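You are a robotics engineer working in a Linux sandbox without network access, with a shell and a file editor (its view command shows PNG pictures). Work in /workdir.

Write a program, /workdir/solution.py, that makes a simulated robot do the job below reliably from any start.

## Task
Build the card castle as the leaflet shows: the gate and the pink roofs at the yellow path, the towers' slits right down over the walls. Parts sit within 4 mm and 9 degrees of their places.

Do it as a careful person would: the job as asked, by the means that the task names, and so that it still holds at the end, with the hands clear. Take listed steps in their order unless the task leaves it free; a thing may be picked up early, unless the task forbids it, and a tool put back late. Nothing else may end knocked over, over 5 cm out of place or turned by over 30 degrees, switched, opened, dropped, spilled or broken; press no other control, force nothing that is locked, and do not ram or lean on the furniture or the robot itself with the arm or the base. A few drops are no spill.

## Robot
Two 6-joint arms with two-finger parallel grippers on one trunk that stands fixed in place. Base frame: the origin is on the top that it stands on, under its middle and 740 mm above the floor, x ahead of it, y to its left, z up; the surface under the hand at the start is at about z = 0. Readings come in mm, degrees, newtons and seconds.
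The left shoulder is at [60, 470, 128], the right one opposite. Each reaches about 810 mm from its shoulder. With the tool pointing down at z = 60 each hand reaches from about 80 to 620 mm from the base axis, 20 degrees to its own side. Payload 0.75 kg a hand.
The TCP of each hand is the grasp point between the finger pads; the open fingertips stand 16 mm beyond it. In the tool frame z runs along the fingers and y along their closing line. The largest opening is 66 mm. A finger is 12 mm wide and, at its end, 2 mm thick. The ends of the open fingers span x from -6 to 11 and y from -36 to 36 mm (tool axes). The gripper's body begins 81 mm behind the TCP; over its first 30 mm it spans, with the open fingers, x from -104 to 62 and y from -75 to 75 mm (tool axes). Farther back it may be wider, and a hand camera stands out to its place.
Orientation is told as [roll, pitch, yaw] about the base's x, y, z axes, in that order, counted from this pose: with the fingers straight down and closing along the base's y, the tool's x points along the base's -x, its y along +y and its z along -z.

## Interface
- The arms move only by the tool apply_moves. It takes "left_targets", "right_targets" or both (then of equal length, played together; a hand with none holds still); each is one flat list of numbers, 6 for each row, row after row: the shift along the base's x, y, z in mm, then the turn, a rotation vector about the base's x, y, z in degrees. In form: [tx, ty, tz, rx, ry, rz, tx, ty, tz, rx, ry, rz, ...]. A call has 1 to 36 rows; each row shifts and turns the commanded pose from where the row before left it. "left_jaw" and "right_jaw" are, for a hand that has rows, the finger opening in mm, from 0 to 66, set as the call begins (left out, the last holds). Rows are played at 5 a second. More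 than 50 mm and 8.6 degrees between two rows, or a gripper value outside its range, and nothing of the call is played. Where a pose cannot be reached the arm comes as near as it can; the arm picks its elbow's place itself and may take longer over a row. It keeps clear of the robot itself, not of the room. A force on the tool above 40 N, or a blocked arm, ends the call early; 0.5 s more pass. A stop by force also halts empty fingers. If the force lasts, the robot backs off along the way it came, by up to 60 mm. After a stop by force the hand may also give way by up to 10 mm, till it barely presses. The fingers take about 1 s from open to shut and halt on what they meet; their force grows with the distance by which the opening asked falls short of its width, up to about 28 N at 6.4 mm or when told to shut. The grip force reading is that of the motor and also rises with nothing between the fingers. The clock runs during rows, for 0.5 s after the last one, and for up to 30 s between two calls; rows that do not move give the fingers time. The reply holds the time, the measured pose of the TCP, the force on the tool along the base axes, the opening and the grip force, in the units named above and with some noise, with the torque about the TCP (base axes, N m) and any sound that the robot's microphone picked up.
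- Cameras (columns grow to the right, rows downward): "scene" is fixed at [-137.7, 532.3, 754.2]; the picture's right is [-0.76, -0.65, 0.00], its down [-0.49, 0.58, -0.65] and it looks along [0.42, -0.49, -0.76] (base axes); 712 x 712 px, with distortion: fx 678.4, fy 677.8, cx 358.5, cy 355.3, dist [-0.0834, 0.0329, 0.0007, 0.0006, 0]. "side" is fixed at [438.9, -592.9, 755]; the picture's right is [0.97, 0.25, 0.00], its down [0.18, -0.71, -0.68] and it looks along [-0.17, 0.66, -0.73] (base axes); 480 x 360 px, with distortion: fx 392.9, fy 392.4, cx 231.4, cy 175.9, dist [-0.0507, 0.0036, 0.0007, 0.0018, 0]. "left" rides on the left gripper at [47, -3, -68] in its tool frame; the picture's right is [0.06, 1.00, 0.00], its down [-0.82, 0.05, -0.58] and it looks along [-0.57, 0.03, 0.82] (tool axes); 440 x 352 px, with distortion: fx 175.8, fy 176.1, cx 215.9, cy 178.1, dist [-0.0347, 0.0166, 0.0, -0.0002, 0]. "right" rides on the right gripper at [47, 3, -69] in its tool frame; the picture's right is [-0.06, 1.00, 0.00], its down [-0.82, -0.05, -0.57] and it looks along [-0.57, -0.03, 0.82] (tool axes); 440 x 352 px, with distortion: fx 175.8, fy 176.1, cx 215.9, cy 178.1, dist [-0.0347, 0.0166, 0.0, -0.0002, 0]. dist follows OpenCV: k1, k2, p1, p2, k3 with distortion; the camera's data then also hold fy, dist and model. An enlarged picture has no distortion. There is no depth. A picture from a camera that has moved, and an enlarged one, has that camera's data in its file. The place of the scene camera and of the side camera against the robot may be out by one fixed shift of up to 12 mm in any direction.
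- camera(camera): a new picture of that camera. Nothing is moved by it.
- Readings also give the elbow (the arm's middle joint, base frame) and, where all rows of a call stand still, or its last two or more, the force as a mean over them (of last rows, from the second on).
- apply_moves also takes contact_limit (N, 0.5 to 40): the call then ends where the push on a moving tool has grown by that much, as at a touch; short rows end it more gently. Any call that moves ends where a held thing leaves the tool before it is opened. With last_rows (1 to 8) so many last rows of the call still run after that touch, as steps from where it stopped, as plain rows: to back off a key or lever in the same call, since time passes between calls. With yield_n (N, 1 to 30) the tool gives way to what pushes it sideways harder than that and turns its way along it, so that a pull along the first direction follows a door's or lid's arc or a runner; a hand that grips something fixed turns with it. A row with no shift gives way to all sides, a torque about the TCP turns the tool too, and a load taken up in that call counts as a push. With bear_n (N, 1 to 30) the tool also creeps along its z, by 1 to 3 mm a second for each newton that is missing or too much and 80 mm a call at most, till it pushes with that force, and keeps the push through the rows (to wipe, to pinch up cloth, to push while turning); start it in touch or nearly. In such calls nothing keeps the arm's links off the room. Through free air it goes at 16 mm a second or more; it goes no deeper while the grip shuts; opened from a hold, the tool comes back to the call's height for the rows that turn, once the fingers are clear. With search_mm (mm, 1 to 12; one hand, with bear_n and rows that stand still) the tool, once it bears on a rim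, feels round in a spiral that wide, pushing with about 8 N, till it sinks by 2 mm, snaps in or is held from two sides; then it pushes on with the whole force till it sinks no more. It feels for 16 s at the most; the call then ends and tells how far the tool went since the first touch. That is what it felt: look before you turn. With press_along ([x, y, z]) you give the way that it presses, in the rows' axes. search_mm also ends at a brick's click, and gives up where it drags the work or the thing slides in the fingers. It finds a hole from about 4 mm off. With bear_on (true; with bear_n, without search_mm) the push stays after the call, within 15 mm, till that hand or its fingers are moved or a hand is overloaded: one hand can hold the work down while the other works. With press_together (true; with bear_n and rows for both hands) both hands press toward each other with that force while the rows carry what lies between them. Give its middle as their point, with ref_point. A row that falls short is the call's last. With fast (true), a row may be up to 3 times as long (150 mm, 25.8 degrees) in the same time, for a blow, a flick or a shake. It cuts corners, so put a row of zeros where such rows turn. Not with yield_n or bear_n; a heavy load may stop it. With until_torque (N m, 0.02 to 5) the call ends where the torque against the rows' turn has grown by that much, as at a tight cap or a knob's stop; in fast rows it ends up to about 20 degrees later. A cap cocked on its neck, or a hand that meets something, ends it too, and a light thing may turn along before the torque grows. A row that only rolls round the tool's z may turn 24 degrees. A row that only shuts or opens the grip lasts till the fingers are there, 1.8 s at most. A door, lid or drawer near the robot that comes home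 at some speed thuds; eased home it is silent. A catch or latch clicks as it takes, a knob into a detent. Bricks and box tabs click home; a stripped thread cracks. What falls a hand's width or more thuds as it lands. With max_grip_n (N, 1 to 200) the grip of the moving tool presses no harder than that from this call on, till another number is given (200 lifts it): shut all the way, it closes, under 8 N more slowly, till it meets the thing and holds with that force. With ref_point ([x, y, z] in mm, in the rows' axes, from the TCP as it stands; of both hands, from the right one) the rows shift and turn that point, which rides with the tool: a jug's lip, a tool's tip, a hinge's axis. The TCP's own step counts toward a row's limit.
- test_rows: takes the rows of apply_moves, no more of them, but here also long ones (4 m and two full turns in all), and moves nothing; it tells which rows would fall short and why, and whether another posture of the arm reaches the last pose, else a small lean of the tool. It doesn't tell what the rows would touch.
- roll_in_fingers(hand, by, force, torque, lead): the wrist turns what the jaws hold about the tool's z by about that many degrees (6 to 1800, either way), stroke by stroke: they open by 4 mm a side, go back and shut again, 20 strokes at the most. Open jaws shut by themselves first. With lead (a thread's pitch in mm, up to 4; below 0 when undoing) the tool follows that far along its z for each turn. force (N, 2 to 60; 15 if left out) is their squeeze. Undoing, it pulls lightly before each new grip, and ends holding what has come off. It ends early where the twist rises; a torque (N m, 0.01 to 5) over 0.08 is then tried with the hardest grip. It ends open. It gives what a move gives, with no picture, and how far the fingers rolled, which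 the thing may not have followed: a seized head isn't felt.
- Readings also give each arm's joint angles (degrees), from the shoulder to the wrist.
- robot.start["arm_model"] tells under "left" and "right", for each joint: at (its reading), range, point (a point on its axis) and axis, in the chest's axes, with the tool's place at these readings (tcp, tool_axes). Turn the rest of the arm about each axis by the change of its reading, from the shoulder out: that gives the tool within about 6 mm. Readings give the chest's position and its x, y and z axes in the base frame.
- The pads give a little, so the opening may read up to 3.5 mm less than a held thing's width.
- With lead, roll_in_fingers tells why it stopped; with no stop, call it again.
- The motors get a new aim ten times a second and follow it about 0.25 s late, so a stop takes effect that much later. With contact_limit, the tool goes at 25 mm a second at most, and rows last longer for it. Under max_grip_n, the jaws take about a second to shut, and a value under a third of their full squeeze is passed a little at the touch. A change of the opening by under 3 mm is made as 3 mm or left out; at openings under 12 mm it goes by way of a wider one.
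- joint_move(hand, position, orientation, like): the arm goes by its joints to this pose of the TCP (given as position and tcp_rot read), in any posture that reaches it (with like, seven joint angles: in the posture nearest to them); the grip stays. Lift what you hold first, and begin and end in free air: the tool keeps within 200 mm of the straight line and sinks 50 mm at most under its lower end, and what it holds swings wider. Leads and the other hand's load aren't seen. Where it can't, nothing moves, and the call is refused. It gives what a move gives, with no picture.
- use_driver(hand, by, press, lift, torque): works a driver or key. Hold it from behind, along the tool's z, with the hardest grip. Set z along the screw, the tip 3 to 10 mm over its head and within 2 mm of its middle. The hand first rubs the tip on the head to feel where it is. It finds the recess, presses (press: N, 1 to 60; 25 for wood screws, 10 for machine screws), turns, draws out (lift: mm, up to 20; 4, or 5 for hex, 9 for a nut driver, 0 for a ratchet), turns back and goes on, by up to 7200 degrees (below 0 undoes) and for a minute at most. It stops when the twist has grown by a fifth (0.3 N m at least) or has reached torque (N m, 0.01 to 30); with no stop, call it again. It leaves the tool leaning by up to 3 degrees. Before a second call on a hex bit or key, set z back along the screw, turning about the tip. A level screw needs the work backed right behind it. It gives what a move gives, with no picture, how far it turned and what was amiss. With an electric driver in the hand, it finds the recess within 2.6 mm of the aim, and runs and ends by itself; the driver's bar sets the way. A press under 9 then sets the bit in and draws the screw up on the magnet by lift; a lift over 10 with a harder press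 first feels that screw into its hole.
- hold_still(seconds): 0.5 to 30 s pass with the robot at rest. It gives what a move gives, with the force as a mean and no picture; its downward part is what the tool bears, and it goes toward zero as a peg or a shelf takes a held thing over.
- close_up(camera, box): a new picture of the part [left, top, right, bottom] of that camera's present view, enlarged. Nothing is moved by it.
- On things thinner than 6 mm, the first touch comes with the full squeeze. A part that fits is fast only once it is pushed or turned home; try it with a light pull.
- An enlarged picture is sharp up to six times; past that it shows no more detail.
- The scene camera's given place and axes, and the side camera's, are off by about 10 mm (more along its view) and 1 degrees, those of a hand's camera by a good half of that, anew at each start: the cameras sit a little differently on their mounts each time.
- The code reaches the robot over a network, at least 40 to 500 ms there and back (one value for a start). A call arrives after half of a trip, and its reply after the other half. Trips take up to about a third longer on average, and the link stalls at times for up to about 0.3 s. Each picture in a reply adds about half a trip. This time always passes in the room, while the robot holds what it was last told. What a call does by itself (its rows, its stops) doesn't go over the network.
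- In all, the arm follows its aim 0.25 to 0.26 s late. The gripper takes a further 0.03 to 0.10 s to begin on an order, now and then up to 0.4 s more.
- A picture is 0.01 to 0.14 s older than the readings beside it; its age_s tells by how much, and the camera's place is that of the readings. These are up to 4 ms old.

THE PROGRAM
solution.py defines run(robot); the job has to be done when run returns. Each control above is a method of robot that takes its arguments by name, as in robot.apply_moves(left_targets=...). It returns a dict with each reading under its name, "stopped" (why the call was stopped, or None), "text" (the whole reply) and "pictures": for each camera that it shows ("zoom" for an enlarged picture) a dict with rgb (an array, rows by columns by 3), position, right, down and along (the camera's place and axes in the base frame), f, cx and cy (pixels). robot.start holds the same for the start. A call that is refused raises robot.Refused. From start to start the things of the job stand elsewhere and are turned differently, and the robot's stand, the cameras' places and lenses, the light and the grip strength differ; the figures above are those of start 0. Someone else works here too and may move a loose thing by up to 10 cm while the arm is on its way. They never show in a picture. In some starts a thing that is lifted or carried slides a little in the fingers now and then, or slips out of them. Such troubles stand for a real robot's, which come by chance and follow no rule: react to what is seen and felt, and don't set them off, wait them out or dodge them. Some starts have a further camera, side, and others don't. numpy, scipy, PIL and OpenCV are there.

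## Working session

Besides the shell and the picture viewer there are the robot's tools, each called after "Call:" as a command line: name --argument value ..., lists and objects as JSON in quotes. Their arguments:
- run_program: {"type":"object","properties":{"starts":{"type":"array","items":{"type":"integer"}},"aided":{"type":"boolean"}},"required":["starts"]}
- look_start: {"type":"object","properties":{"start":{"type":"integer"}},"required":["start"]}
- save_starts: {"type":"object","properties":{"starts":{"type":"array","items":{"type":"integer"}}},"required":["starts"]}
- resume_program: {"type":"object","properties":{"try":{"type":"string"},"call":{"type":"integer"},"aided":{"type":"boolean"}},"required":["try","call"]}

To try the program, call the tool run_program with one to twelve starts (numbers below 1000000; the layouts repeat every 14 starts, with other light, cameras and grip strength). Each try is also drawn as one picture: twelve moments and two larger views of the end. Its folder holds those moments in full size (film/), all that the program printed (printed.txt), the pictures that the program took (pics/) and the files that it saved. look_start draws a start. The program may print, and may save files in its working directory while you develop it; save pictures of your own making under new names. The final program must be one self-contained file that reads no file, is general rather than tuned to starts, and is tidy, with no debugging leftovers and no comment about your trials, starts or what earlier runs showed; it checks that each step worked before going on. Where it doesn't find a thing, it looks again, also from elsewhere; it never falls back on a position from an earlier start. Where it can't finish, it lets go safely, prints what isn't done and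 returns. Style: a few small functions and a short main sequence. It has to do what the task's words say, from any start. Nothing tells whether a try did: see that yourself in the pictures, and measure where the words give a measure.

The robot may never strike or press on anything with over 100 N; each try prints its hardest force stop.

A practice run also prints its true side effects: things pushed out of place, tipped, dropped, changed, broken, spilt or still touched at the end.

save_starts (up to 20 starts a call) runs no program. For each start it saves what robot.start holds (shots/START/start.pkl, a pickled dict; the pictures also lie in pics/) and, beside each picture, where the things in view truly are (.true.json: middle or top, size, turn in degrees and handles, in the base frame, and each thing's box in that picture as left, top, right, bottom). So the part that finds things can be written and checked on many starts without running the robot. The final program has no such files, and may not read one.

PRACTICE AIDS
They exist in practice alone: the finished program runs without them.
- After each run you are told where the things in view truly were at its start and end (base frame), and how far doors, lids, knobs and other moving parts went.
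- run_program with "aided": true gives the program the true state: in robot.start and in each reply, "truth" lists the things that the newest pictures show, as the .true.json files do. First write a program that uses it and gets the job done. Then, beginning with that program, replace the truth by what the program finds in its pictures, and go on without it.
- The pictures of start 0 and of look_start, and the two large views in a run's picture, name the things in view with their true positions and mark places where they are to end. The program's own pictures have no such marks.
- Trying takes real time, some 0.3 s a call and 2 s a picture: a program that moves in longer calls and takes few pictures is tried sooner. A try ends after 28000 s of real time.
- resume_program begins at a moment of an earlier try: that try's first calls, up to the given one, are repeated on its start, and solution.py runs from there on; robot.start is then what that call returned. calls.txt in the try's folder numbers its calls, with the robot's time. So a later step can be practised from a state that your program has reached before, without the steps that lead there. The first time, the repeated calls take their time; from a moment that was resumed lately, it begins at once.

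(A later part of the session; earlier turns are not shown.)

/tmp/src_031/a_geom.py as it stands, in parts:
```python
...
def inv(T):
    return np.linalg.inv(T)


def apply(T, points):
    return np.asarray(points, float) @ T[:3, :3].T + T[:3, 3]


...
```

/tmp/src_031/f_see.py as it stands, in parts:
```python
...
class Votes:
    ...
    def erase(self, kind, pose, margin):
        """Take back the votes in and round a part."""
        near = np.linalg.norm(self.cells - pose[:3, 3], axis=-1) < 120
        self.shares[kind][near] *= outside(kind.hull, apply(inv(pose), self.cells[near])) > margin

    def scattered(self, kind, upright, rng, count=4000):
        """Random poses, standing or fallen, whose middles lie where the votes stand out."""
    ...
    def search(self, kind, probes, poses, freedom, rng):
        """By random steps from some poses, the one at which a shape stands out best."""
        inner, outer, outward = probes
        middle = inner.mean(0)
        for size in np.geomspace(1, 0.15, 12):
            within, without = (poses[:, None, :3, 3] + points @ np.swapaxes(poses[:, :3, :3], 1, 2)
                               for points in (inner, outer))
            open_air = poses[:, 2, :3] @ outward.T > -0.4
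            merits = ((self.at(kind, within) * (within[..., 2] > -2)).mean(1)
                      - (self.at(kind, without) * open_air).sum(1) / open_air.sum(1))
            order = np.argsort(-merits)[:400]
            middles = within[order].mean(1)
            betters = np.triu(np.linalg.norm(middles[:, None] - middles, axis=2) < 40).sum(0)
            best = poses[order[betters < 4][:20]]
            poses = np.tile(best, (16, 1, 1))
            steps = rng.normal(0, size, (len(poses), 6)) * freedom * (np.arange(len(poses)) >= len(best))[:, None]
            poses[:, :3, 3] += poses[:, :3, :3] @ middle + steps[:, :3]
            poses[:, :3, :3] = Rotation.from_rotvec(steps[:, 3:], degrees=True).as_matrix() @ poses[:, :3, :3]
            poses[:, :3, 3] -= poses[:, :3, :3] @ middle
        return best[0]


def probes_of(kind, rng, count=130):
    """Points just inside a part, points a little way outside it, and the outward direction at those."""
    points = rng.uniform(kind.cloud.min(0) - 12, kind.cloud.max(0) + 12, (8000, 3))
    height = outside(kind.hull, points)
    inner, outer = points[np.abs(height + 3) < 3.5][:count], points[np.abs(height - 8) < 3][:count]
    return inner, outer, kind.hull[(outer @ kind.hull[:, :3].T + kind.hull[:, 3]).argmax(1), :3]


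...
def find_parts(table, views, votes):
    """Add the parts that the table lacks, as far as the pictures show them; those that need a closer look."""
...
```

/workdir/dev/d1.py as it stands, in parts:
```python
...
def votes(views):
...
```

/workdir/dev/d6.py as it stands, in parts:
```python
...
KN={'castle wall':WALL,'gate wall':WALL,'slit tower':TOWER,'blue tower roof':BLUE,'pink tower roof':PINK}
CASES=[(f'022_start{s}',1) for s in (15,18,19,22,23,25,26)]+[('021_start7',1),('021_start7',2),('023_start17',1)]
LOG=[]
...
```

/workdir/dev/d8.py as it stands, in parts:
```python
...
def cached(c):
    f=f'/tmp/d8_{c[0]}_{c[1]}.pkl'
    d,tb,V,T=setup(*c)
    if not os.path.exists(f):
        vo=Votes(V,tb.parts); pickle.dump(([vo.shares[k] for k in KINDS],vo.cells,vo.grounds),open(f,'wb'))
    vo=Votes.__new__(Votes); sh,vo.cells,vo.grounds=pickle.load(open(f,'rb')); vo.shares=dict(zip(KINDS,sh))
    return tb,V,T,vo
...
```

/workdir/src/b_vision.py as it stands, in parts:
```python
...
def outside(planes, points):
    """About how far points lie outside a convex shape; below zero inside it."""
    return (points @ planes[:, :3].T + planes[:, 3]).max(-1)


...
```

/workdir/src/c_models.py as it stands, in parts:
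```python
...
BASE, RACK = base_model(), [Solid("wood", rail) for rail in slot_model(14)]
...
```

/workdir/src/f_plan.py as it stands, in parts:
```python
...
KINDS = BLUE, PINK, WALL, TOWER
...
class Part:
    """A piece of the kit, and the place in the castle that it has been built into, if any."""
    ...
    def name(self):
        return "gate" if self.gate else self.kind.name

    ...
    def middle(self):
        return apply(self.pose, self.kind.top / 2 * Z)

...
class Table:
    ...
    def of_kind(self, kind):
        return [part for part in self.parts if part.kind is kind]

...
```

```bash
cd /workdir; cat src/g_act.py; cat dev/mk.sh dev/x6.py dev/x7.py; cat /tmp/p.py
```

```text
# ---------------------------------------------------------------- moving about and looking closely

PARKED = 325, 280, 280, -122, -27  # a stance: x, y, z, turn and lean


def bulk(arm):
    """Balls that cover the hand and what it holds."""
    held = [np.insert(apply(arm.held, arm.part.kind.coarse), 3, 3.0, axis=1)] if arm.part else []
    return np.concatenate([hand_balls(arm.opening), *held])


def travel(table, arm, goal, **options):
    """Move the hand, with the part that it holds, to the goal by a free way."""
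    route = plan_route(arm, goal, table.obstacles(arm.part), bulk(arm))
    if route is None:
        raise Trouble("there is no free way")
    arm.follow(route, **options)


def park(table, arms, but=None):
    """Take the open hands out of the way, to where their cameras see the castle from two corners."""
    for arm in sorted(arms, key=lambda arm: arm.pose[1, 3] * arm.side):
        goal = arm.stance(*PARKED)
        if arm is not but and np.linalg.norm(gap(arm.pose, goal)[:3]) > 30:
            travel(table, arm, goal, jaw=66)


def refit(table, views, part, doubt, guesses=None, reaches=(14, 8, 4, 3), restarts=0, enough=0.5):
    """Correct a part's pose from pictures, starting from the best of some guesses; whether it was seen."""
    scenery, steps = table.scenery(but=part), [np.zeros(6), *table.rng.normal(0, doubt, (restarts, 6))]
    fits = [fit_model(views, part.kind.solids, guess, doubt, scenery, reaches, nudged(guess, step))
            for guess in ([part.pose] if guesses is None else guesses) for step in steps]
    fit = max(fits, key=lambda fit: fit.count * fit.share)
    log("refit", part.name, gap(part.pose, fit.pose), fit.share, [int(f.count) for f in fits][:3], *[shot(view, part.kind.solids, fit.pose, scenery) for view in views])
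    seen = fit.share > enough and fit.count > 30
    if seen:
        part.pose = fit.pose
    return seen


def refit_built(table, views, part):
    """Correct the pose of a part in the castle, where a wall may lean either way; whether it was seen."""
    guesses = table.base @ PLACES[part.place] @ part.kind.leans
    return refit(table, views, part, [1, 1, 1, 1.5, 1.5, 1.5], guesses, (5, 3), enough=0.35)


def refit_base(table, view, doubt=(3, 3, 1.5, 0.3, 0.3, 1)):
    """Correct the poses of the base and of all that is built on it; whether it was seen."""
    fit = fit_model([view], BASE, table.base, doubt, table.scenery(base=False), (10, 5, 3))
    log("base", gap(table.base, fit.pose), fit.share, fit.count, shot(view, BASE, fit.pose, table.scenery(base=False)))
    seen = fit.share > 0.5 and fit.count > 40
    if seen:
        table.move_base(fit.pose)
    return seen


def refit_castle(table, view, place):
    """Correct the castle's pose by the base or, at a roof's place, by the tower under it; whether that was seen."""
    if place < 8:
        return refit_base(table, view)
    tower, = table.supports(place)
    known = tower.pose
    seen = refit(table, [view], tower, [3, 3, 2, 0.3, 0.3, 1], reaches=(12, 6, 3))
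    change, tower.pose = tower.pose @ inv(known), known
    table.move_base(change @ table.base)
    return seen


def align(table, view):
    """Correct a picture's pose so that it shows the base where that is known to be; whether it shows it."""
    known = table.base
    seen = refit_base(table, view, (6, 6, 4, 1, 1, 1.5))
    view.move(known @ inv(table.base))
    table.move_base(known)
    return seen


def inspect(table, arms):
    """Look at the castle with both parked hands; whether its uppermost parts sit in their places."""
    park(table, arms)
    views = [arm.look(apply(table.base, 60 * Z), 300) for arm in arms]
    if not any(refit_base(table, view, (6, 6, 4, 1, 1, 1.5)) for view in views):
        return False
    views, built = [view for view in views if align(table, view)], table.built()
    for part in sorted(built, key=lambda part: -part.place):
        seen = refit_built(table, views, part)
        log("   built", part.name, part.place, gap(PLACES[part.place], inv(table.base) @ part.pose), truth_of(part))
        covered = any(part in table.supports(other.place) for other in table.built())
        if not covered and not (seen and table.is_seated(part, part.place)):
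            part.place, part.suspect = None, True
    return table.built() == built


def walk_round(table, arms, point, count=3):
    """Enlarged pictures of a point, taken aslant from sides that lie as far apart as can be."""
    obstacles, balls, views, turns = table.obstacles(), hand_balls(66), [], []
    choices = [(arm, turn, pointing(point, turn, -40) @ frame(at=[-15, 0, -150]))
               for arm in arms for turn in range(0, 360, 15)]
    choices = [(arm, turn, pose) for arm, turn, pose in choices
               if arm.leeway(raised(pose, (0, 60))).min() > 3 and clearance(obstacles, pose[None], balls) > 15]
    for _ in range(count if choices else 0):
        arm, turn, pose = max(choices, key=lambda choice: min([120] + [abs(wrap(choice[1] - done)) for done in turns])
                              + point[1] * choice[0].side / 10)
        park(table, arms, but=arm)
        travel(table, arm, pose)
        views.append(arm.look(point, 170))
        turns.append(turn)
    return views


def study(table, arms, views, part):
    """Look closely at a part that the pictures leave in doubt, and forget it if it isn't there; whether it is."""
    close = walk_round(table, arms, part.middle)
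    for view in close if table.is_on_base(part) else []:
        align(table, view)
    views += close
    part.darkness = part.darkness * (not part.suspect)
    before = part.pose  # dev
    fit = confirm(table, close or views_of(views, part.middle), part, np.array([8, 8, 8, 8, 8, 8]))
    log("study", part.name, part.middle.round(), gap(before, fit.pose), fit.share, *[shot(view, part.kind.solids, fit.pose, table.scenery(but=part)) for view in close])
    part.suspect = False
    if fit.share < 0.45:
        table.parts.remove(part)
    return part in table.parts


# ---------------------------------------------------------------- taking a part and putting it down

GRIP = 6  # newtons


def settle(arm, held, goal, within):
    """Correct the hand's pose till the point that it carries rests at the goal."""
    for _ in range(8):
        miss = gap(arm.pose @ held, goal)
        if np.hypot(*miss[:2]) < within and abs(miss[2]) < 2 * within:
            return
        arm.glide(goal @ inv(held), 3)


def lower(arm, start, goal):
    """Lower the hand in short steps till it is there or is held up; how far it then is above the goal."""
    way, lags = gap(start, goal), [0.0]
    count = int(-way[2] / 3) + 1
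    for share in [*np.arange(1, count + 1) / count, 1, 1]:
        aim = nudged(start, way * share)
        arm.glide(aim, 1.5)
        lags.append(-gap(arm.pose, aim)[2])
        if min(lags[-2:]) > 3.5 or arm.load > 12 or gap(arm.pose, goal)[2] > -0.8:
            break
    return -gap(arm.pose, goal)[2]


def spot(table, arm, part):
    """Correct the pose of a part that lies under the hand."""
    if not refit(table, [arm.look(part.middle, 140)], part, [5, 5, 3, 3, 3, 4], restarts=12):
        raise Trouble(f"a {part.name} isn't where it was")


def pick(table, move):
    """Take the part and lift it."""
    arm, part, grasp = move.arm, move.part, move.grasp
    travel(table, arm, shifted(part.pose @ grasp, 55 * Z), jaw=part.kind.gape)
    spot(table, arm, part)
    arm.glide(shifted(part.pose @ grasp, 12 * Z), 8)
    settle(arm, inv(grasp), shifted(part.pose, 12 * Z), 1.5)
    spot(table, arm, part)
    settle(arm, inv(grasp), shifted(part.pose, 10 * Z), 1.5)
    if lower(arm, shifted(part.pose @ grasp, 10 * Z), shifted(part.pose @ grasp, -2 * move.grazing * Z)) > 3 + 3 * move.grazing:
        raise Trouble("the fingers met something")
    arm.set_jaw(0, rows=8, max_grip_n=GRIP)
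    log("gripped", arm.opening, arm.grip, gap(arm.pose, part.pose @ grasp))
    arm.part, arm.held, part.place = part, inv(arm.pose) @ part.pose, None
    arm.glide(shifted(arm.pose, 18 * Z), 3)
    arm.glide(shifted(arm.pose, 30 * Z), 8)
    check_hold(table, arm)


def watch(arm):
    """An enlarged picture of the held part's lower end and what is round it."""
    view = arm.look(apply(arm.pose @ arm.held, 0.3 * arm.part.kind.top * Z), 150)
    arm.part.pose = arm.pose @ arm.held
    return view


def is_holding(arm):
    return arm.part is not None and abs(arm.opening - arm.part.kind.width + 1) < 5


def check_hold(table, arm):
    """See how the part sits in the fingers, where it may have swung or slid."""
    if not is_holding(arm):
        raise Trouble(f"the {arm.part.name} isn't in the fingers")
    view, pivot = watch(arm), frame(at=[3.5, 0, 13])
    guesses = [shifted(arm.pose @ pivot @ frame(swing * Y) @ inv(pivot) @ arm.held, -slide * Z)
               for swing in range(-60, 61, 6) for slide in (0, 6, 12, -7, -14)]
    if not any(refit(table, [view], arm.part, [3, 3, 3, 4, 4, 4], poses) for poses in (None, guesses)):
        raise Trouble(f"the {arm.part.name} has slipped")
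    if arm.part.kind is TOWER:
        find_slits(table, [view], arm.part)
        refit(table, [view], arm.part, [3, 3, 3, 4, 4, 4])
    arm.held = inv(arm.pose) @ arm.part.pose


def entry_offset(table, place):
    """The shift and turn (base's axes) that bring a place's part over the tops of the parts that it has to meet."""
    offset = np.zeros(6)
    for part in table.supports(place):
        pose, seat = inv(table.base) @ part.pose, PLACES[part.place]
        if part.kind is WALL:
            top = apply(PLACES[place], WALL_SHOULDER * Z)
            offset[:3] += seat[:3, 1] * ((pose[:3, 3] - top) @ pose[:3, 1]) * np.sign(pose[:3, 1] @ seat[:3, 1])
        else:
            offset[:3] += apply(pose, TOWER_TOP * Z) - apply(seat, TOWER_TOP * Z)
    return offset


def vantage(table, arm, near, points):
    """A free pose, not far from another one, from which the hand camera sees the points past the held part."""
    steps = table.rng.normal([0, 0, 40, 0, 0, 0], [50, 50, 25, 12, 12, 12], (400, 6))
    poses = np.array([nudged(near, step) for step in steps])
    free = (arm.leeway(poses) > 2) & (clearance(table.obstacles(arm.part), poses, bulk(arm)) > 20)

    def merit(pose):
        lens, hand = arm.sight(pose), [(arm.part.kind.solids, pose @ arm.held), (finger_model(arm.opening), pose)]
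        hidden = cast_rays(hand, lens.eye, unit(points - lens.eye))[0] >= 0
        return (lens.holds(lens.project(points), 20) & ~hidden).mean() - np.linalg.norm(gap(near, pose) * [1, 1, 1, 4, 4, 4]) / 500

    return max(poses[free][:100], key=merit, default=near)


def size_up(table, arm, place, hover):
    """From beside a place, correct the poses of the castle and of the parts that the held one has to meet."""
    spot = table.base @ PLACES[place]
    travel(table, arm, vantage(table, arm, hover, apply(spot, grid([-20, 10, 40], [-20, 10, 40], [0, arm.part.kind.entry]))))
    arm.part.pose = arm.pose @ arm.held
    if not refit_castle(table, arm.look(), place):
        raise Trouble("the castle isn't where it was")
    view = arm.look(apply(spot, [15, 15, 0.6 * arm.part.kind.entry]), 170)
    refit_castle(table, view, place)
    for part in table.supports(place):
        refit_built(table, [view], part)


def insert(table, arm, place, seat):
    """Lower the held part into its seat, looking after each step; whether it went in."""
    part, offset = arm.part, entry_offset(table, place)
    log("offset", offset[:3] @ seat[:3, :3])
    for number, (height, share) in enumerate(part.kind.way_in):
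        aim = shifted(nudged(seat, share * offset), height * Z)
        for _ in range(3):
            arm.glide(table.base @ aim @ inv(arm.held), 1.5 if number else 4)
            view = watch(arm)
            refit_castle(table, view, place)
            seen = refit(table, [view], part, [2, 2, 2, 3, 3, 3])
            miss, slide = gap(part.pose, table.base @ aim), gap(arm.pose @ arm.held, part.pose)
            log("  insert", height, miss, round(arm.load))
            if not seen or np.hypot(*slide[3:5]) > 7:
                return False
            free = height > part.kind.entry and miss[2] < height - part.kind.entry
            if free or (miss[2] > -2 and np.abs(slide).max() > 2):
                arm.held = inv(arm.pose) @ part.pose
            astray = free and height < part.kind.entry + 5 and np.hypot(*miss[:2]) > 1.5
            if arm.load > 20 or (miss[2] > (-2 if height else -1.2) and not astray):
                break
        if miss[2] < -3:
            return False
    return True


def let_go(arm):
    arm.set_jaw(arm.part.kind.gape, rows=4)
    arm.part = None
    arm.glide(shifted(arm.pose, 15 * Z), 3)
    arm.glide(shifted(arm.pose, 35 * Z), 10)


def build_in(table, arm, place):
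    """Carry the held part to its place in the castle and put it in."""
    part, kind, unseen = arm.part, arm.part.kind, False
    for attempt in range(6):
        goal = easiest_goal(table, arm, table.seats(kind, place))
        if goal is None:
            raise Trouble(f"the {part.name} sits badly in the fingers")
        seat = inv(table.base) @ goal
        if kind is TOWER or unseen:
            size_up(table, arm, place, shifted(goal, (kind.entry + 20) * Z) @ inv(arm.held))
        over = shifted(nudged(seat, entry_offset(table, place)), (kind.entry + 20) * Z)
        travel(table, arm, table.base @ over @ inv(arm.held))
        check_hold(table, arm)
        if np.abs(gap(part.pose, table.base @ over)[3:]).max() > 8:
            continue
        if not (refit_castle(table, arm.look(), place) or kind is TOWER or unseen):
            unseen = True
        elif insert(table, arm, place, seat):
            part.place = place
            return let_go(arm)
        else:
            arm.glide(shifted(arm.pose, (kind.entry + 20 - gap(table.base @ seat, arm.pose @ arm.held)[2]) * Z), 3)
            check_hold(table, arm)
    raise Trouble(f"the {part.name} doesn't go in")


def set_down(table, arm, goal):
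    """Leave the held part on the table."""
    travel(table, arm, shifted(goal, 35 * Z) @ inv(arm.held))
    with contextlib.suppress(Trouble):
        check_hold(table, arm)
    start = shifted(goal, 10 * Z) @ inv(arm.held)
    arm.glide(start, 4)
    lower(arm, start, goal @ inv(arm.held))
    arm.part.pose = goal
    let_go(arm)


def choose_move(table, arms):
    """The most wanted move that an arm can really make."""
    for _ in range(8):
        move = next(filter(None, possible_moves(table, arms)), None)
        if move is None:
            break
        barred = [pose for pose in (move.part.pose @ move.grasp, move.goal @ move.grasp) if not move.arm.reaches(pose)]
        if not barred:
            return move
        log("barred", [pose[:3, 3].round() for pose in barred])
        table.mishaps += 3 * barred
    raise Trouble(f"no {table.work_left()[0][0]} can be taken")


def make_move(table, arms):
    """Build the next part in, or first move one that is in the way or lies badly."""
    move = choose_move(table, arms)
    log("== move", move.part.name, move.part.middle.round(), move.place, move.goal[:3, 3].round(), move.arm.name, move.cost, np.degrees(np.arctan2(move.grasp[2, 0], -move.grasp[2, 2])), len(REC))
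    park(table, arms, but=move.arm)
    move.part.suspect = True
    pick(table, move)
    if move.place is None:
        set_down(table, move.arm, move.goal)
        move.part.suspect, move.part.moves = False, move.part.moves + 1
        if not study(table, arms, [], move.part):
            raise Trouble(f"the {move.part.name} didn't stay where it was put")
    else:
        build_in(table, move.arm, move.place)
        if not inspect(table, arms):
            raise Trouble("not all that is built sits in its place")
    move.part.suspect = False


def free_hand(table, arms, arm):
    """After trouble, put down what the hand still holds, open it and raise it."""
    if is_holding(arm):
        goal = easiest_goal(table, arm, *resting_poses(table, arms, arm.part))
        if goal is not None:
            with contextlib.suppress(Trouble):
                set_down(table, arm, goal)
    if is_holding(arm):
        height = apply(arm.pose @ arm.held, arm.part.kind.cloud)[:, 2].min()
        lower(arm, arm.pose, shifted(arm.pose, -max(height - 3, 1) * Z))
    arm.set_jaw(min(66, arm.opening + 8), rows=3)
    arm.part = None
    arm.glide(shifted(arm.pose, np.clip(200 - arm.pose[2, 3], 0, 80) * Z), 6)
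#!/bin/bash
cd /workdir; cat src/*.py dev/hdr.py "$@" > solution.py; python3 -m py_compile solution.py && wc -l solution.py


PATIENCE = 3
_run, TABLES = run, []
_ti = Table.__init__
def _init(s): _ti(s); TABLES.append(s)
Table.__init__ = _init


def run(robot):
    try:
        _run(Spy(robot))
    except BaseException:
        import traceback; log(traceback.format_exc()); print(traceback.format_exc())
    dump(shots=SHOTS, surveys=SURVEYS)


def drop_on_way(table, arm, goal, rng, share):
    balls = np.r_[hand_balls(arm.opening), np.insert(apply(arm.held, arm.part.kind.coarse), 3, 3.0, axis=1)]
    route = [arm.joints, *plan_route(arm, goal, table.obstacles(arm.part), balls)]
    dense = np.concatenate([np.linspace(a, b, int(np.abs(a - b).max() / 4) + 2)[1:] for a, b in zip(route, route[1:])])
    way = np.r_[0, np.cumsum(np.linalg.norm(np.diff(tool_pose(arm.side, dense)[:, :3, 3], axis=0), axis=1))]
    k = min(np.searchsorted(way, share * way[-1]), len(dense) - 1)
    arm.follow(dense[:k + 1])
    part = arm.part
    where = apply(arm.pose @ arm.held, part.kind.top / 2 * Z)
    log("DROP", part.name, where, share)
    arm.follow([*dense[k:k + 3], dense[min(k + 2, len(dense) - 1)]], jaw=min(66, arm.opening + 14))
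    arm.set_jaw(min(66, arm.opening + 14), rows=2)
    arm.part = None
    return where


def _drops(robot):
    table, arms = Table(), [Arm(robot, name) for name in ("left", "right")]
    take_stock(table, arms, get_bearings(table, arms))
    rng = np.random.default_rng(int(abs(table.base[0, 3]) * 1000))
    for _ in range(rng.choice([0, 1, 1, 2, 2])):
        make_move(table, arms)
    todo = [p for p in table.loose() if p.kind is WALL]
    for kind, n in ((TOWER, 1), (BLUE, 1), (PINK, 1)):
        todo += [p for p in table.of_kind(kind) if p.tilt < 30][:n]
    places = []
    for n, part in enumerate(todo):
        try:
            free = [p for p in STEPS["wall" if part.kind is WALL else part.name] if p not in [q.place for q in table.parts]]
            move = plan_move(table, arms, part, table.seats(part.kind, rng.choice(free)))
            if move is None:
                continue
            park(table, arms, but=move.arm)
            pick(table, move)
            share = [rng.uniform(0.85, 1), rng.uniform(0.25, 0.6), rng.uniform(0, 0.2), rng.uniform(0.3, 0.8)][n] if part.kind is WALL else rng.uniform(0.1, 0.8)
            where = drop_on_way(table, move.arm, shifted(move.goal, (part.kind.entry + 15) * Z) @ move.grasp, rng, share)
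            places.append((part.name, where))
            table.parts.remove(part)
            free_hand(table, arms, move.arm)
        except (Trouble, robot.Refused) as trouble:
            log("!! TROUBLE", trouble)
            for arm in arms:
                with contextlib.suppress(Trouble, robot.Refused):
                    free_hand(table, arms, arm)
    log("survey", snapshot(table, look_again(table, arms)))
    SURVEYS[-1]["drops"] = places
    for name, where in places:
        if name in ("wall", "gate"):
            T = [t for t in SURVEYS[-1]["truth"] if t["name"].endswith("wall") or "gate" in t["name"]]
            t = min(T, key=lambda t: np.linalg.norm((t["centre"] - where)[:2]))
            try:
                log("close", t["centre"], *[shot(view, WALL.solids, frame(at=t["centre"]), table.scenery()) for view in walk_round(table, arms, np.array(t["centre"]))])
            except Trouble as trouble:
                log("!! TROUBLE", trouble)


_run = _drops
import re
def sub(f,a,b):
    s=open(f).read(); assert s.count(a)==1,(f,a,s.count(a)); open(f,'w').write(s.replace(a,b))
def block(f,start,end,new):
    s=open(f).read(); i=s.index(start); j=s.index(end,i+1) if end else len(s); open(f,'w').write(s[:i]+new+s[j:])
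```

```bash
cd /workdir; ls dev; for f in hdr.py env.py d2.py d6.py d7.py d8.py; do echo "#### $f"; cat dev/$f; done
```

```text
a1.py
a2.py
b1.py
b2.py
b3.py
c1.py
c2.py
c3.py
c4.py
cal.py
calls.py
cat.py
catch.py
d1.py
d2.py
d3.py
d4.py
d5.py
d6.py
d7.py
d8.py
det.py
e1.py
e2.py
e3.py
e4.py
e5.py
e6.py
env.py
f1.py
fc.py
fr.py
fr2.py
fr3.py
hdr.py
ins.py
k.py
kin0.py
l1.py
lay.py
lg.sh
mk.sh
p1.py
p2.py
pf.py
plot.py
pts.py
rect.py
rel.py
replay.py
s1.py
s2.py
shapes0.py
sheet.py
shots.py
st.py
sv.py
t1.py
t2.py
t3.py
tr.py
v1.py
w1.py
x1.py
x10.py
x2.py
x3.py
x4.py
x5.py
x6.py
x7.py
x8.py
x9.py
#### hdr.py


import pickle, time as _time
np.set_printoptions(suppress=True, precision=2, linewidth=200)
_LOG = open("log.txt", "w")
_T0 = _time.time()
REC, START = [], []


def log(*a):
    print("%5.0f" % (_time.time() - _T0), *[str(round(float(x), 2) if isinstance(x, (float, np.floating)) else x).replace("np.float64", "").replace("array", "") for x in a], file=_LOG, flush=True)


class Spy:
    def __init__(s, robot):
        s.robot, s.start, s.Refused, s.truth = robot, robot.start, robot.Refused, robot.start.get("truth")
        START.append(dict(robot.start)); SPY.append(s)

    def __getattr__(s, name):
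        def call(**kw):
            r = getattr(s.robot, name)(**kw)
            s.truth = r.get("truth") or s.truth
            REC.append((name, kw, r))
            return r
        return call


def dump(**kw):
    pickle.dump(dict(rec=REC, start=START[0], **kw), open("log.pkl", "wb"))


SHOTS, SPY = [], []


def shot(view, solids, pose, others=()):
    names = {id(k.solids): n for n, k in dict(WALL=WALL, TOWER=TOWER, BLUE=BLUE, PINK=PINK).items()}
    names[id(BASE)] = "BASE"; names[id(RACK)] = "RACK"
    SHOTS.append(dict(pic=view.picture, pose=view.pose, hand=view.hand[0][1], opening=view.arm.opening, cast=view.arm.cast.copy(), items=[(names[id(solids)], pose)],
                      others=[(names[id(s)], T) for s, T in others if id(s) in names], truth=SPY[0].truth))
    return "#%d" % (len(SHOTS) - 1)


SURVEYS = []


def snapshot(table, views):
    SURVEYS.append(dict(base=table.base, leaflet=table.leaflet, spots=table.spots, call=len(REC), parts=[(p.kind.name, p.pose, p.gate, p.place, p.suspect) for p in table.parts],
                        clear={v.arm.side: v.arm.clear for v in views}, calib={v.arm.side: (v.arm.offsets, v.arm.mount, v.arm.cast) for v in views},
                        views=[dict(pic=v.picture, pose=v.pose, hand=v.hand[0][1], opening=66, cast=v.arm.cast.copy(), side=v.arm.side) for v in views],
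                        truth=[t for _, _, r in REC[-45:] for t in r.get("truth") or []]))
    return len(SURVEYS) - 1


def truth_of(part):
    T = [t for t in SPY[0].truth or [] if part.name.split()[0] in t["name"] and ("roof" in t["name"]) == ("roof" in part.name) and "board" not in t["name"]]
    if T:
        t = min(T, key=lambda t: np.linalg.norm(t["centre"] - part.middle))
        return t["centre"], t["yaw"], t["tilt"]
#### env.py
import sys,glob,pickle,time
sys.path.insert(0,'/workdir/dev')
for f in sorted(glob.glob('/workdir/src/*.py')): exec(compile(open(f).read(),f,'exec'))
import plot as PL
np.set_printoptions(suppress=True,precision=2,linewidth=190)
def log(*a): print(*[round(float(x),2) if isinstance(x,(float,np.floating)) else x for x in a])
def note(*a,**k): pass
def load(run): return pickle.load(open((glob.glob(f'/workdir/runs/{run}/log.pkl')+glob.glob(f'/workdir/runs/{run}*/log.pkl'))[0],'rb'))
class Replay:
    class Refused(Exception): pass
    def __init__(s,d,start): s.rec,s.k,s.start=d['rec'],0,start
    def __getattr__(s,name):
        def call(**kw):
            n,_,r=s.rec[s.k]; s.k+=1; assert n==name,(n,name,s.k); return r
        return call
def draw(view,rgb,items,scale=2,others=(),col=(255,0,0),im=None):
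    if im is None: im=cv2.resize(rgb,None,fx=scale,fy=scale,interpolation=cv2.INTER_CUBIC)
    for solids,pose in items:
        P,out,i,o=outline(view,solids,pose,others)
        if len(P):
            for u in (view.project(apply(pose,P))+.5)*scale-.5: cv2.circle(im,(int(round(u[0]*16)),int(round(u[1]*16))),12,col,-1,cv2.LINE_AA,4)
    return im
def sview(s,arm=None):
    v=View(s['pic'],s['pose'],s['cast']); v.hand=[(finger_model(s['opening'],.8),s['hand'])]; v.close=False; v.arm=arm; return v
class FArm: pass
def restore(d,k):
    s=d['surveys'][k]; A={}
    for side,c in s['clear'].items():
        A[side]=FArm(); A[side].clear=c; A[side].side=side; A[side].offsets,A[side].mount,A[side].cast=s['calib'][side]; A[side].opening=66
    tb=Table(); tb.base,tb.leaflet,tb.spots=s['base'],s['leaflet'],s['spots']
    for n,p,g,pl,su in s['parts']:
        q=Part({k.name:k for k in KINDS}[n],p); q.gate,q.place,q.suspect=g,pl,su; tb.parts.append(q)
    return tb,[sview(v,A[v['side']]) for v in s['views']],A,s['truth']
def read_pose(r,h): return frame(Rotation.from_euler('xyz',r[h+'_tcp_rot'],degrees=True).as_matrix()@TOOL_DOWN,r[h+'_position'])
#### d2.py
exec(open('/workdir/dev/det.py').read())
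from multiprocessing import Pool
def clear(arms,V):
    for a in arms:
        W=[v for v in V if v.arm is a]
        m=np.pad((np.percentile([v.colour[1:-1,1:-1,0] for v in W],85,axis=0)>4.55).astype(np.float32),1)
        a.clear=cv2.erode(m,np.ones((7,7)))
LOG=[]
def log(*a): LOG.append(a)
def getvotes(s,V):
    f=f'/tmp/vo_{s}.pkl'
    if os.path.exists(f):
        vo=Votes.__new__(Votes); sh,vo.cells,vo.grounds=pickle.load(open(f,'rb')); vo.shares=dict(zip(KINDS,sh))
    else:
        vo=Votes(V,[]); pickle.dump(([vo.shares[k] for k in KINDS],vo.cells,vo.grounds),open(f,'wb'))
    return vo
def one(s):
    arms,V,base,T=survey(f'017_start{s}'); clear(arms,V); t0=time.time()
    vo=getvotes(s,V); o=f"{s} votes {time.time()-t0:.0f}"
    tb=Table(); tb.base=base; rng=np.random.default_rng(0); del LOG[:]
    t=[t for t in T if t['name']=='castle base'][0]; fix=inv(base@inv(frame(t['yaw']*Z,[*t['centre'][:2],0])))
    tb.leaflet=find_leaflet(V,vo,rng); t=[t for t in T if t['name']=='castle leaflet'][0]
    o+=f" {(apply(tb.leaflet,[96,0,0])-t['centre'])[:2].round()}"; LOG.append(0)
    t0=time.time(); find_parts(tb,V,vo)
    for l0,l in zip(LOG,LOG[1:]):
        if l[0]=='slits': continue
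        TT=[t for t in T if t['name'] in KN and KN[t['name']].name==l[1]]; m=apply(fix,l[2]); t=min(TT,key=lambda t:np.linalg.norm(t['centre']-m)); e=np.linalg.norm(t['centre']-m)
        if l[1][0] in 'bp' and e<8: continue
        if l[0]=='  not' and e>15 and l[5]<.4: continue
        if l[1]=='tower' and 'found' in l[0]: p=min(tb.parts,key=lambda p:np.linalg.norm(p.middle-l[2])); o+=f" <{wrap(heading((fix@p.pose)[:,0])-t['yaw']):.0f} {l0[1]:.0f}/{l0[2]:.0f}>"
        o+=(' ' if 'found' in l[0] else ' NO')+f"{l[1][0]}{l[5]*100:.0f}"+(f"[{e:.0f},{l[3]-t['tilt']:.0f}]" if e<15 else "(%d,%d,%d)"%tuple(m))
    for w in tb.of_kind(WALL):
        f=confirm(tb,views_of(V,w.middle),w,np.array([10,10,3,1.5,1.5,15])); w.pose=f.pose; t=min([t for t in T if KN.get(t['name']) is WALL],key=lambda t:np.linalg.norm(t['centre']-apply(fix,w.middle))); o+=f" |{t['name'][0]}{door_darkness(tb,V,w):.2f}/{f.share:.2f}[{np.linalg.norm(t['centre']-apply(fix,w.middle)):.0f}]"
    o+=f" n={len(tb.parts)} {time.time()-t0:.0f}s"
    pickle.dump([(p.kind.name,p.pose) for p in tb.parts],open(f'/tmp/tb_{s}.pkl','wb'))
    return o
if __name__=='__main__':
    with Pool(2) as P: print(*P.map(one,eval(sys.argv[1])),sep='\n')
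#### d6.py
exec(open('/workdir/dev/env.py').read())
import os
from multiprocessing import Pool
KN={'castle wall':WALL,'gate wall':WALL,'slit tower':TOWER,'blue tower roof':BLUE,'pink tower roof':PINK}
CASES=[(f'022_start{s}',1) for s in (15,18,19,22,23,25,26)]+[('021_start7',1),('021_start7',2),('023_start17',1)]
LOG=[]
def log(*a): LOG.append(a)
def uniq(T):
    out=[]
    for t in T[::-1]:
        if t['name'] in KN and not any(np.linalg.norm(np.subtract(t['centre'],u['centre']))<6 for u in out): out.append(t)
    return out
def setup(run,k):
    d=load(run); tb,V,A,T=restore(d,k); s=d['surveys'][k]
    T=[t for _,_,r in d['rec'][s['call']-42:s['call']] for t in r.get('truth') or []]
    b=[t for t in T if t['name']=='castle base'][-1]; fix=inv(tb.base@inv(frame(b['yaw']*Z+round(wrap(heading(tb.base[:,0])-b['yaw'])/90)*90*Z,[*b['centre'][:2],0])))
    T=uniq(T)
    for t in T: t['centre']=apply(inv(fix),t['centre'])
    tb.parts=[p for p in tb.parts if any(KN[t['name']] is p.kind and np.linalg.norm(t['centre']-p.middle)<9 for t in T)]
    return d,tb,V,[t for t in T if not any(KN[t['name']] is p.kind and np.linalg.norm(t['centre']-p.middle)<9 for p in tb.parts)]
def one(c):
    d,tb,V,T=setup(*c); t0=time.time(); del LOG[:]; n=len(tb.parts)
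    vo=Votes(V,tb.parts); find_parts(tb,V,vo); o=f"{c[0][-2:]} {time.time()-t0:3.0f}s"
    for t in T:
        L=[l for l in LOG if l[0] in('  found','  not') and l[1]==KN[t['name']].name and np.linalg.norm(l[2]-t['centre'])<14]
        l=max(L,key=lambda l:(l[0]=='  found',l[5]),default=None)
        o+=f" | {KN[t['name']].name[0]}{t['tilt']:.0f}"+(" MISS" if l is None else f" {'ok' if 'found' in l[0] else 'NO'} {l[5]:.2f} e{np.linalg.norm(l[2]-t['centre']):.0f} t{l[3]}")
    for p in tb.parts[n:]:
        if not any(KN[t['name']] is p.kind and np.linalg.norm(t['centre']-p.middle)<14 for t in T): o+=f" FALSE {p.name} {p.middle.round()}"
    return o
if __name__=='__main__' and 'd6' in sys.argv[0]:
    with Pool(os.cpu_count()) as P: print(*P.map(one,CASES if len(sys.argv)<2 else [CASES[i] for i in eval(sys.argv[1])],1),sep='\n')
#### d7.py
# crops of the parts that d6 looks for
exec(open('/workdir/dev/d6.py').read())
ims=[]
for i in eval(sys.argv[1]):
    d,tb,V,T=setup(*CASES[i])
    for t in T:
        if t['tilt']<30 or KN[t['name']].name[0] not in sys.argv[2]: continue
        row=[]
        for v in views_of(V,t['centre'],2):
            u=v.project(t['centre']); r=int(75*v.focal[0]/np.linalg.norm(t['centre']-v.eye))
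            im=cv2.getRectSubPix(v.picture['rgb'],(2*r,2*r),tuple(map(float,u))); row.append(cv2.resize(im,(190,190),interpolation=cv2.INTER_CUBIC))
        im=np.hstack((row*2)[:2]); cv2.putText(im,f"{CASES[i][0][-2:]} {KN[t['name']].name[0]}{t['tilt']:.0f} {t['centre'].round()}",(3,12),0,.45,(255,0,0),1); ims.append(im)
PL.grid(ims,4,'/tmp/a.png')
#### d8.py
# the vote search alone: how near its guesses come to fallen parts
exec(open('/workdir/dev/d6.py').read())
def cached(c):
    f=f'/tmp/d8_{c[0]}_{c[1]}.pkl'
    d,tb,V,T=setup(*c)
    if not os.path.exists(f):
        vo=Votes(V,tb.parts); pickle.dump(([vo.shares[k] for k in KINDS],vo.cells,vo.grounds),open(f,'wb'))
    vo=Votes.__new__(Votes); sh,vo.cells,vo.grounds=pickle.load(open(f,'rb')); vo.shares=dict(zip(KINDS,sh))
    return tb,V,T,vo
def top(c):
    tb,V,T,vo=cached(c); ims=[]
    for kind in (WALL,):
        s=vo.shares[kind]; im=np.hstack([s[::-1,::-1,k] for k in (1,3,4,7)]); im=cv2.cvtColor(cv2.resize((np.clip(im,0,1)**.7*255).astype(np.uint8),None,fx=2.5,fy=2.5),cv2.COLOR_GRAY2RGB)
        for t in T:
            if KN[t['name']] is kind:
                u=(vo.SHAPE-1-(t['centre']-vo.LOW)/6+.5)*2.5
                for k in range(4): cv2.circle(im,(int(u[1]+k*167*2.5),int(u[0])),2,(255,0,0),-1)
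        ims.append(im[30:250])
    return np.vstack(ims)
if __name__=='__main__' and 'd8' in sys.argv[0]:
    with Pool(2) as P: PL.grid(P.map(top,[CASES[i] for i in eval(sys.argv[1])],1),1,'/tmp/a.png')
```

```bash
cd /workdir; ls /tmp/d8_* /tmp/vo_* 2>/dev/null; rm -f /tmp/d8_* /tmp/vo_*; cat > dev/d9.py <<'E'
# fallen parts: how near do the vote guesses come, and what does confirm make of them
exec(open('/workdir/dev/d8.py').read())
if os.path.exists('/tmp/try.py'): exec(open('/tmp/try.py').read())
KS=os.environ.get('K','wbpt')
def one(c):
    tb,V,T,vo=cached(c); t0=time.time(); del LOG[:]; n=len(tb.parts)
    global KINDS
    all_kinds=KINDS; KINDS=[k for k in KINDS if k.name[0] in KS]
    find_parts(tb,V,vo); KINDS=all_kinds; o=f"{CASES.index(c)} {time.time()-t0:3.0f}s"; ok=0
    T=[t for t in T if KN[t['name']].name[0] in KS]
    for t in T:
        L=[l for l in LOG if l[0] in('  found','  not') and l[1]==KN[t['name']].name]
        N=[l for l in L if np.linalg.norm(l[2]-t['centre'])<14]
        l=max(N,key=lambda l:(l[0]=='  found',l[5]),default=None); ok+=l is not None and 'found' in l[0]
        o+=f" | {KN[t['name']].name[0]}{t['tilt']:.0f}"+(f" MISS {min([np.linalg.norm(l[2]-t['centre']) for l in L],default=-1):.0f}" if l is None else f" {'ok' if 'found' in l[0] else 'NO'} {l[5]:.2f} e{np.linalg.norm(l[2]-t['centre']):.0f} t{l[3]}")
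    for p in tb.parts[n:]:
        if not any(KN[t['name']] is p.kind and np.linalg.norm(t['centre']-p.middle)<14 for t in T): o+=f" FALSE {p.name[0]}{p.tilt:.0f} {p.middle.round()} {[round(float(l[5]),2) for l in LOG if l[0]=='  found' and np.allclose(l[2],p.middle.round())]}"
    return o,ok,len(T)
if __name__=='__main__' and 'd9' in sys.argv[0]:
    with Pool(os.cpu_count()) as P: R=P.map(one,CASES if len(sys.argv)<2 else [CASES[i] for i in eval(sys.argv[1])],1)
    print(*[r[0] for r in R],sep='\n'); print(sum(r[1] for r in R),'of',sum(r[2] for r in R))
E
rm -f /tmp/try.py; export OMP_NUM_THREADS=1 OPENBLAS_NUM_THREADS=1; time python3 dev/d9.py
```

```text
/tmp/d8_021_start7_1.pkl
/tmp/d8_022_start18_1.pkl
/tmp/d8_022_start22_1.pkl
/tmp/d8_022_start23_1.pkl
/tmp/d8_022_start25_1.pkl
/tmp/d8_022_start26_1.pkl
/tmp/vo_0.pkl
/tmp/vo_1.pkl
/tmp/vo_10.pkl
/tmp/vo_11.pkl
/tmp/vo_12.pkl
/tmp/vo_13.pkl
/tmp/vo_2.pkl
/tmp/vo_20.pkl
/tmp/vo_4.pkl
/tmp/vo_5.pkl
/tmp/vo_7.pkl
/tmp/vo_8.pkl
0  29s | b119 NO 0.35 e14 t41 | w92 ok 0.84 e1 t92 | p119 MISS 16 | w4 ok 0.75 e1 t1 | t90 ok 0.90 e3 t91 FALSE p13 [  11. -137.   30.] [0.62]
1  20s | b25 ok 0.76 e4 t21 | w114 ok 0.77 e10 t72 | t90 ok 0.92 e3 t90 | w9 ok 0.63 e7 t0 | w77 MISS 24 | p109 ok 0.61 e4 t111
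2  13s | b14 ok 0.86 e1 t14 | w10 ok 0.63 e8 t0 | w0 ok 0.70 e6 t0 | t90 ok 0.97 e1 t91 | p0 ok 0.85 e1 t1
3  30s | b93 ok 0.61 e0 t96 | w98 MISS 18 | t90 NO 0.18 e10 t84 | w8 ok 0.51 e1 t1 | p119 ok 0.62 e1 t124 FALSE w4 [168. -96.  48.] [0.54]
4  28s | b0 ok 0.89 e1 t3 | w0 MISS 90 | t90 ok 0.96 e1 t90 | w88 MISS 17 | w71 ok 0.86 e2 t71 | p0 ok 0.80 e1 t1 | w86 MISS 29 FALSE w83 [114. 144.  11.] [0.6]
5  11s | b0 ok 0.62 e8 t17 | t88 ok 0.79 e2 t91 | w106 MISS 40 FALSE w9 [104. -48.  45.] [0.48]
6  43s | b117 NO 0.33 e8 t95 | w109 NO 0.52 e4 t74 | t100 ok 0.88 e2 t100 | w90 MISS 21 | w46 NO 0.53 e2 t133
7  33s | w98 MISS 27
8  20s | w98 ok 0.77 e1 t97
9   1s | t0 ok 0.88 e1 t0
25 of 39
real	2m29.843s
user	4m31.016s
sys	0m5.430s
```

```bash
cd /workdir; cat > dev/d10.py <<'E'
# fallen parts: the vote guesses alone
exec(open('/workdir/dev/d8.py').read())
if os.path.exists('/tmp/try.py'): exec(open('/tmp/try.py').read())
KS=os.environ.get('K','wbpt')
def one(c):
    tb,V,T,vo=cached(c); t0=time.time(); o=f"{CASES.index(c)}"; E=[]
    possible = outside(BASE[0].planes, apply(inv(tb.base), vo.cells)) > 4
    cells = apply(inv(tb.leaflet), vo.cells); possible &= (cells[..., 0] < 0.47 * cells[..., 2]) | (np.abs(cells[..., 1]) > 230)
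    for kind in KINDS:
        TT=[t for t in T if KN[t['name']] is kind and t['tilt']>30]
        if kind.name[0] not in KS or not TT: continue
        vo.shares[kind]*=possible; tb.rng=np.random.default_rng(int(os.environ.get('S',0)))
        for p in tb.of_kind(kind): vo.erase(kind,p.pose,15)
        G=[]
        for _ in range(10):
            pose=fallen_guess(tb,vo,kind); G.append(Part(kind,pose)); vo.erase(kind,pose,0)
        for t in TT:
            e=[np.linalg.norm(g.middle-t['centre']) for g in G]; k=np.argmin(e); E.append(e[k]); dz=(G[k].middle-t['centre'])[2]
            o+=f" | {kind.name[0]}{t['tilt']:.0f} z{t['centre'][2]:.0f}: #{k} e{e[k]:.0f} dz{dz:.0f} t{G[k].tilt:.0f}"
    return o+f"  {time.time()-t0:.0f}s",E
if __name__=='__main__' and 'd10' in sys.argv[0]:
    with Pool(os.cpu_count()) as P: R=P.map(one,CASES if len(sys.argv)<2 else [CASES[i] for i in eval(sys.argv[1])],1)
    print(*[r[0] for r in R if r[1]],sep='\n'); E=np.concatenate([r[1] for r in R]); print((E<8).sum(),(E<14).sum(),'of',len(E))
E
cat > /tmp/try.py <<'E'
def fallen_guess(table,votes,kind):
    rng=table.rng
    return votes.search(kind, probes_of(kind, rng), votes.scattered(kind, False, rng), [6, 6, 6, 10, 10, 10], rng)
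E
export OMP_NUM_THREADS=1 OPENBLAS_NUM_THREADS=1; time python3 dev/d10.py
cat >> /tmp/try.py <<'E'
import inspect as _i
src=open('/workdir/src/f_see.py').read(); src=src[:src.index('def probes_of')]
exec(src.replace("open_air = poses[:, 2, :3] @ outward.T > -0.4","open_air = np.abs(poses[:, 2, :3] @ outward.T - 0.1) < 0.55").replace("open_air.sum(1))","(open_air.sum(1)+1e-6))"))
E
time python3 dev/d10.py
```

```text
0 | b119 z24: #0 e5 dz-2 t138 | p119 z17: #4 e6 dz0 t130 | w92 z16: #3 e2 dz0 t89 | t90 z26: #0 e7 dz6 t96  18s
1 | p109 z21: #0 e4 dz-3 t128 | w114 z16: #8 e7 dz-2 t63 | w77 z14: #3 e7 dz-1 t68 | t90 z27: #6 e9 dz-7 t89  15s
2 | t90 z27: #0 e8 dz8 t93  6s
3 | b93 z26: #0 e4 dz1 t92 | p119 z24: #2 e16 dz-7 t103 | w98 z18: #5 e4 dz2 t92 | t90 z34: #0 e34 dz34 t62  18s
4 | w88 z22: #6 e67 dz14 t77 | w71 z20: #5 e19 dz-10 t76 | w86 z14: #9 e20 dz8 t134 | t90 z22: #0 e6 dz6 t92  10s
5 | w106 z15: #2 e3 dz3 t59 | t88 z24: #0 e6 dz5 t92  11s
6 | b117 z16: #0 e6 dz-1 t117 | w109 z17: #6 e10 dz-3 t85 | w90 z22: #7 e11 dz-10 t99 | w46 z42: #8 e32 dz17 t92 | t100 z28: #0 e6 dz4 t101  13s
7 | w98 z18: #7 e20 dz4 t80  5s
8 | w98 z18: #6 e5 dz3 t85  5s
15 19 of 26
0 | b119 z24: #0 e12 dz9 t59 | p119 z17: #0 e8 dz6 t89 | w92 z16: #0 e5 dz3 t93 | t90 z26: #0 e5 dz5 t91  19s
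1 | p109 z21: #0 e5 dz-4 t122 | w114 z16: #4 e18 dz9 t49 | w77 z14: #6 e6 dz4 t84 | t90 z27: #0 e8 dz7 t94  15s
2 | t90 z27: #0 e4 dz4 t89  5s
3 | b93 z26: #0 e3 dz-1 t101 | p119 z24: #0 e18 dz3 t108 | w98 z18: #0 e6 dz4 t83 | t90 z34: #0 e27 dz25 t87  13s
4 | w88 z22: #8 e44 dz23 t79 | w71 z20: #2 e3 dz2 t76 | w86 z14: #3 e44 dz23 t121 | t90 z22: #0 e2 dz0 t87  6s
5 | w106 z15: #4 e4 dz1 t117 | t88 z24: #0 e5 dz5 t93  7s
6 | b117 z16: #0 e8 dz-1 t95 | w109 z17: #5 e4 dz4 t49 | w90 z22: #4 e31 dz1 t44 | w46 z42: #9 e123 dz-24 t86 | t100 z28: #0 e3 dz2 t101  11s
7 | w98 z18: #4 e27 dz7 t74  3s
8 | w98 z18: #4 e6 dz2 t88  4s
15 18 of 26
real	0m58.737s
user	1m44.131s
sys	0m4.130s

real	0m46.809s
user	1m25.954s
sys	0m3.583s
```

```bash
cd /workdir; python3 dev/d7.py "[1,4,5,6,7,3,0,8]" w
```

```text
(no output)
```

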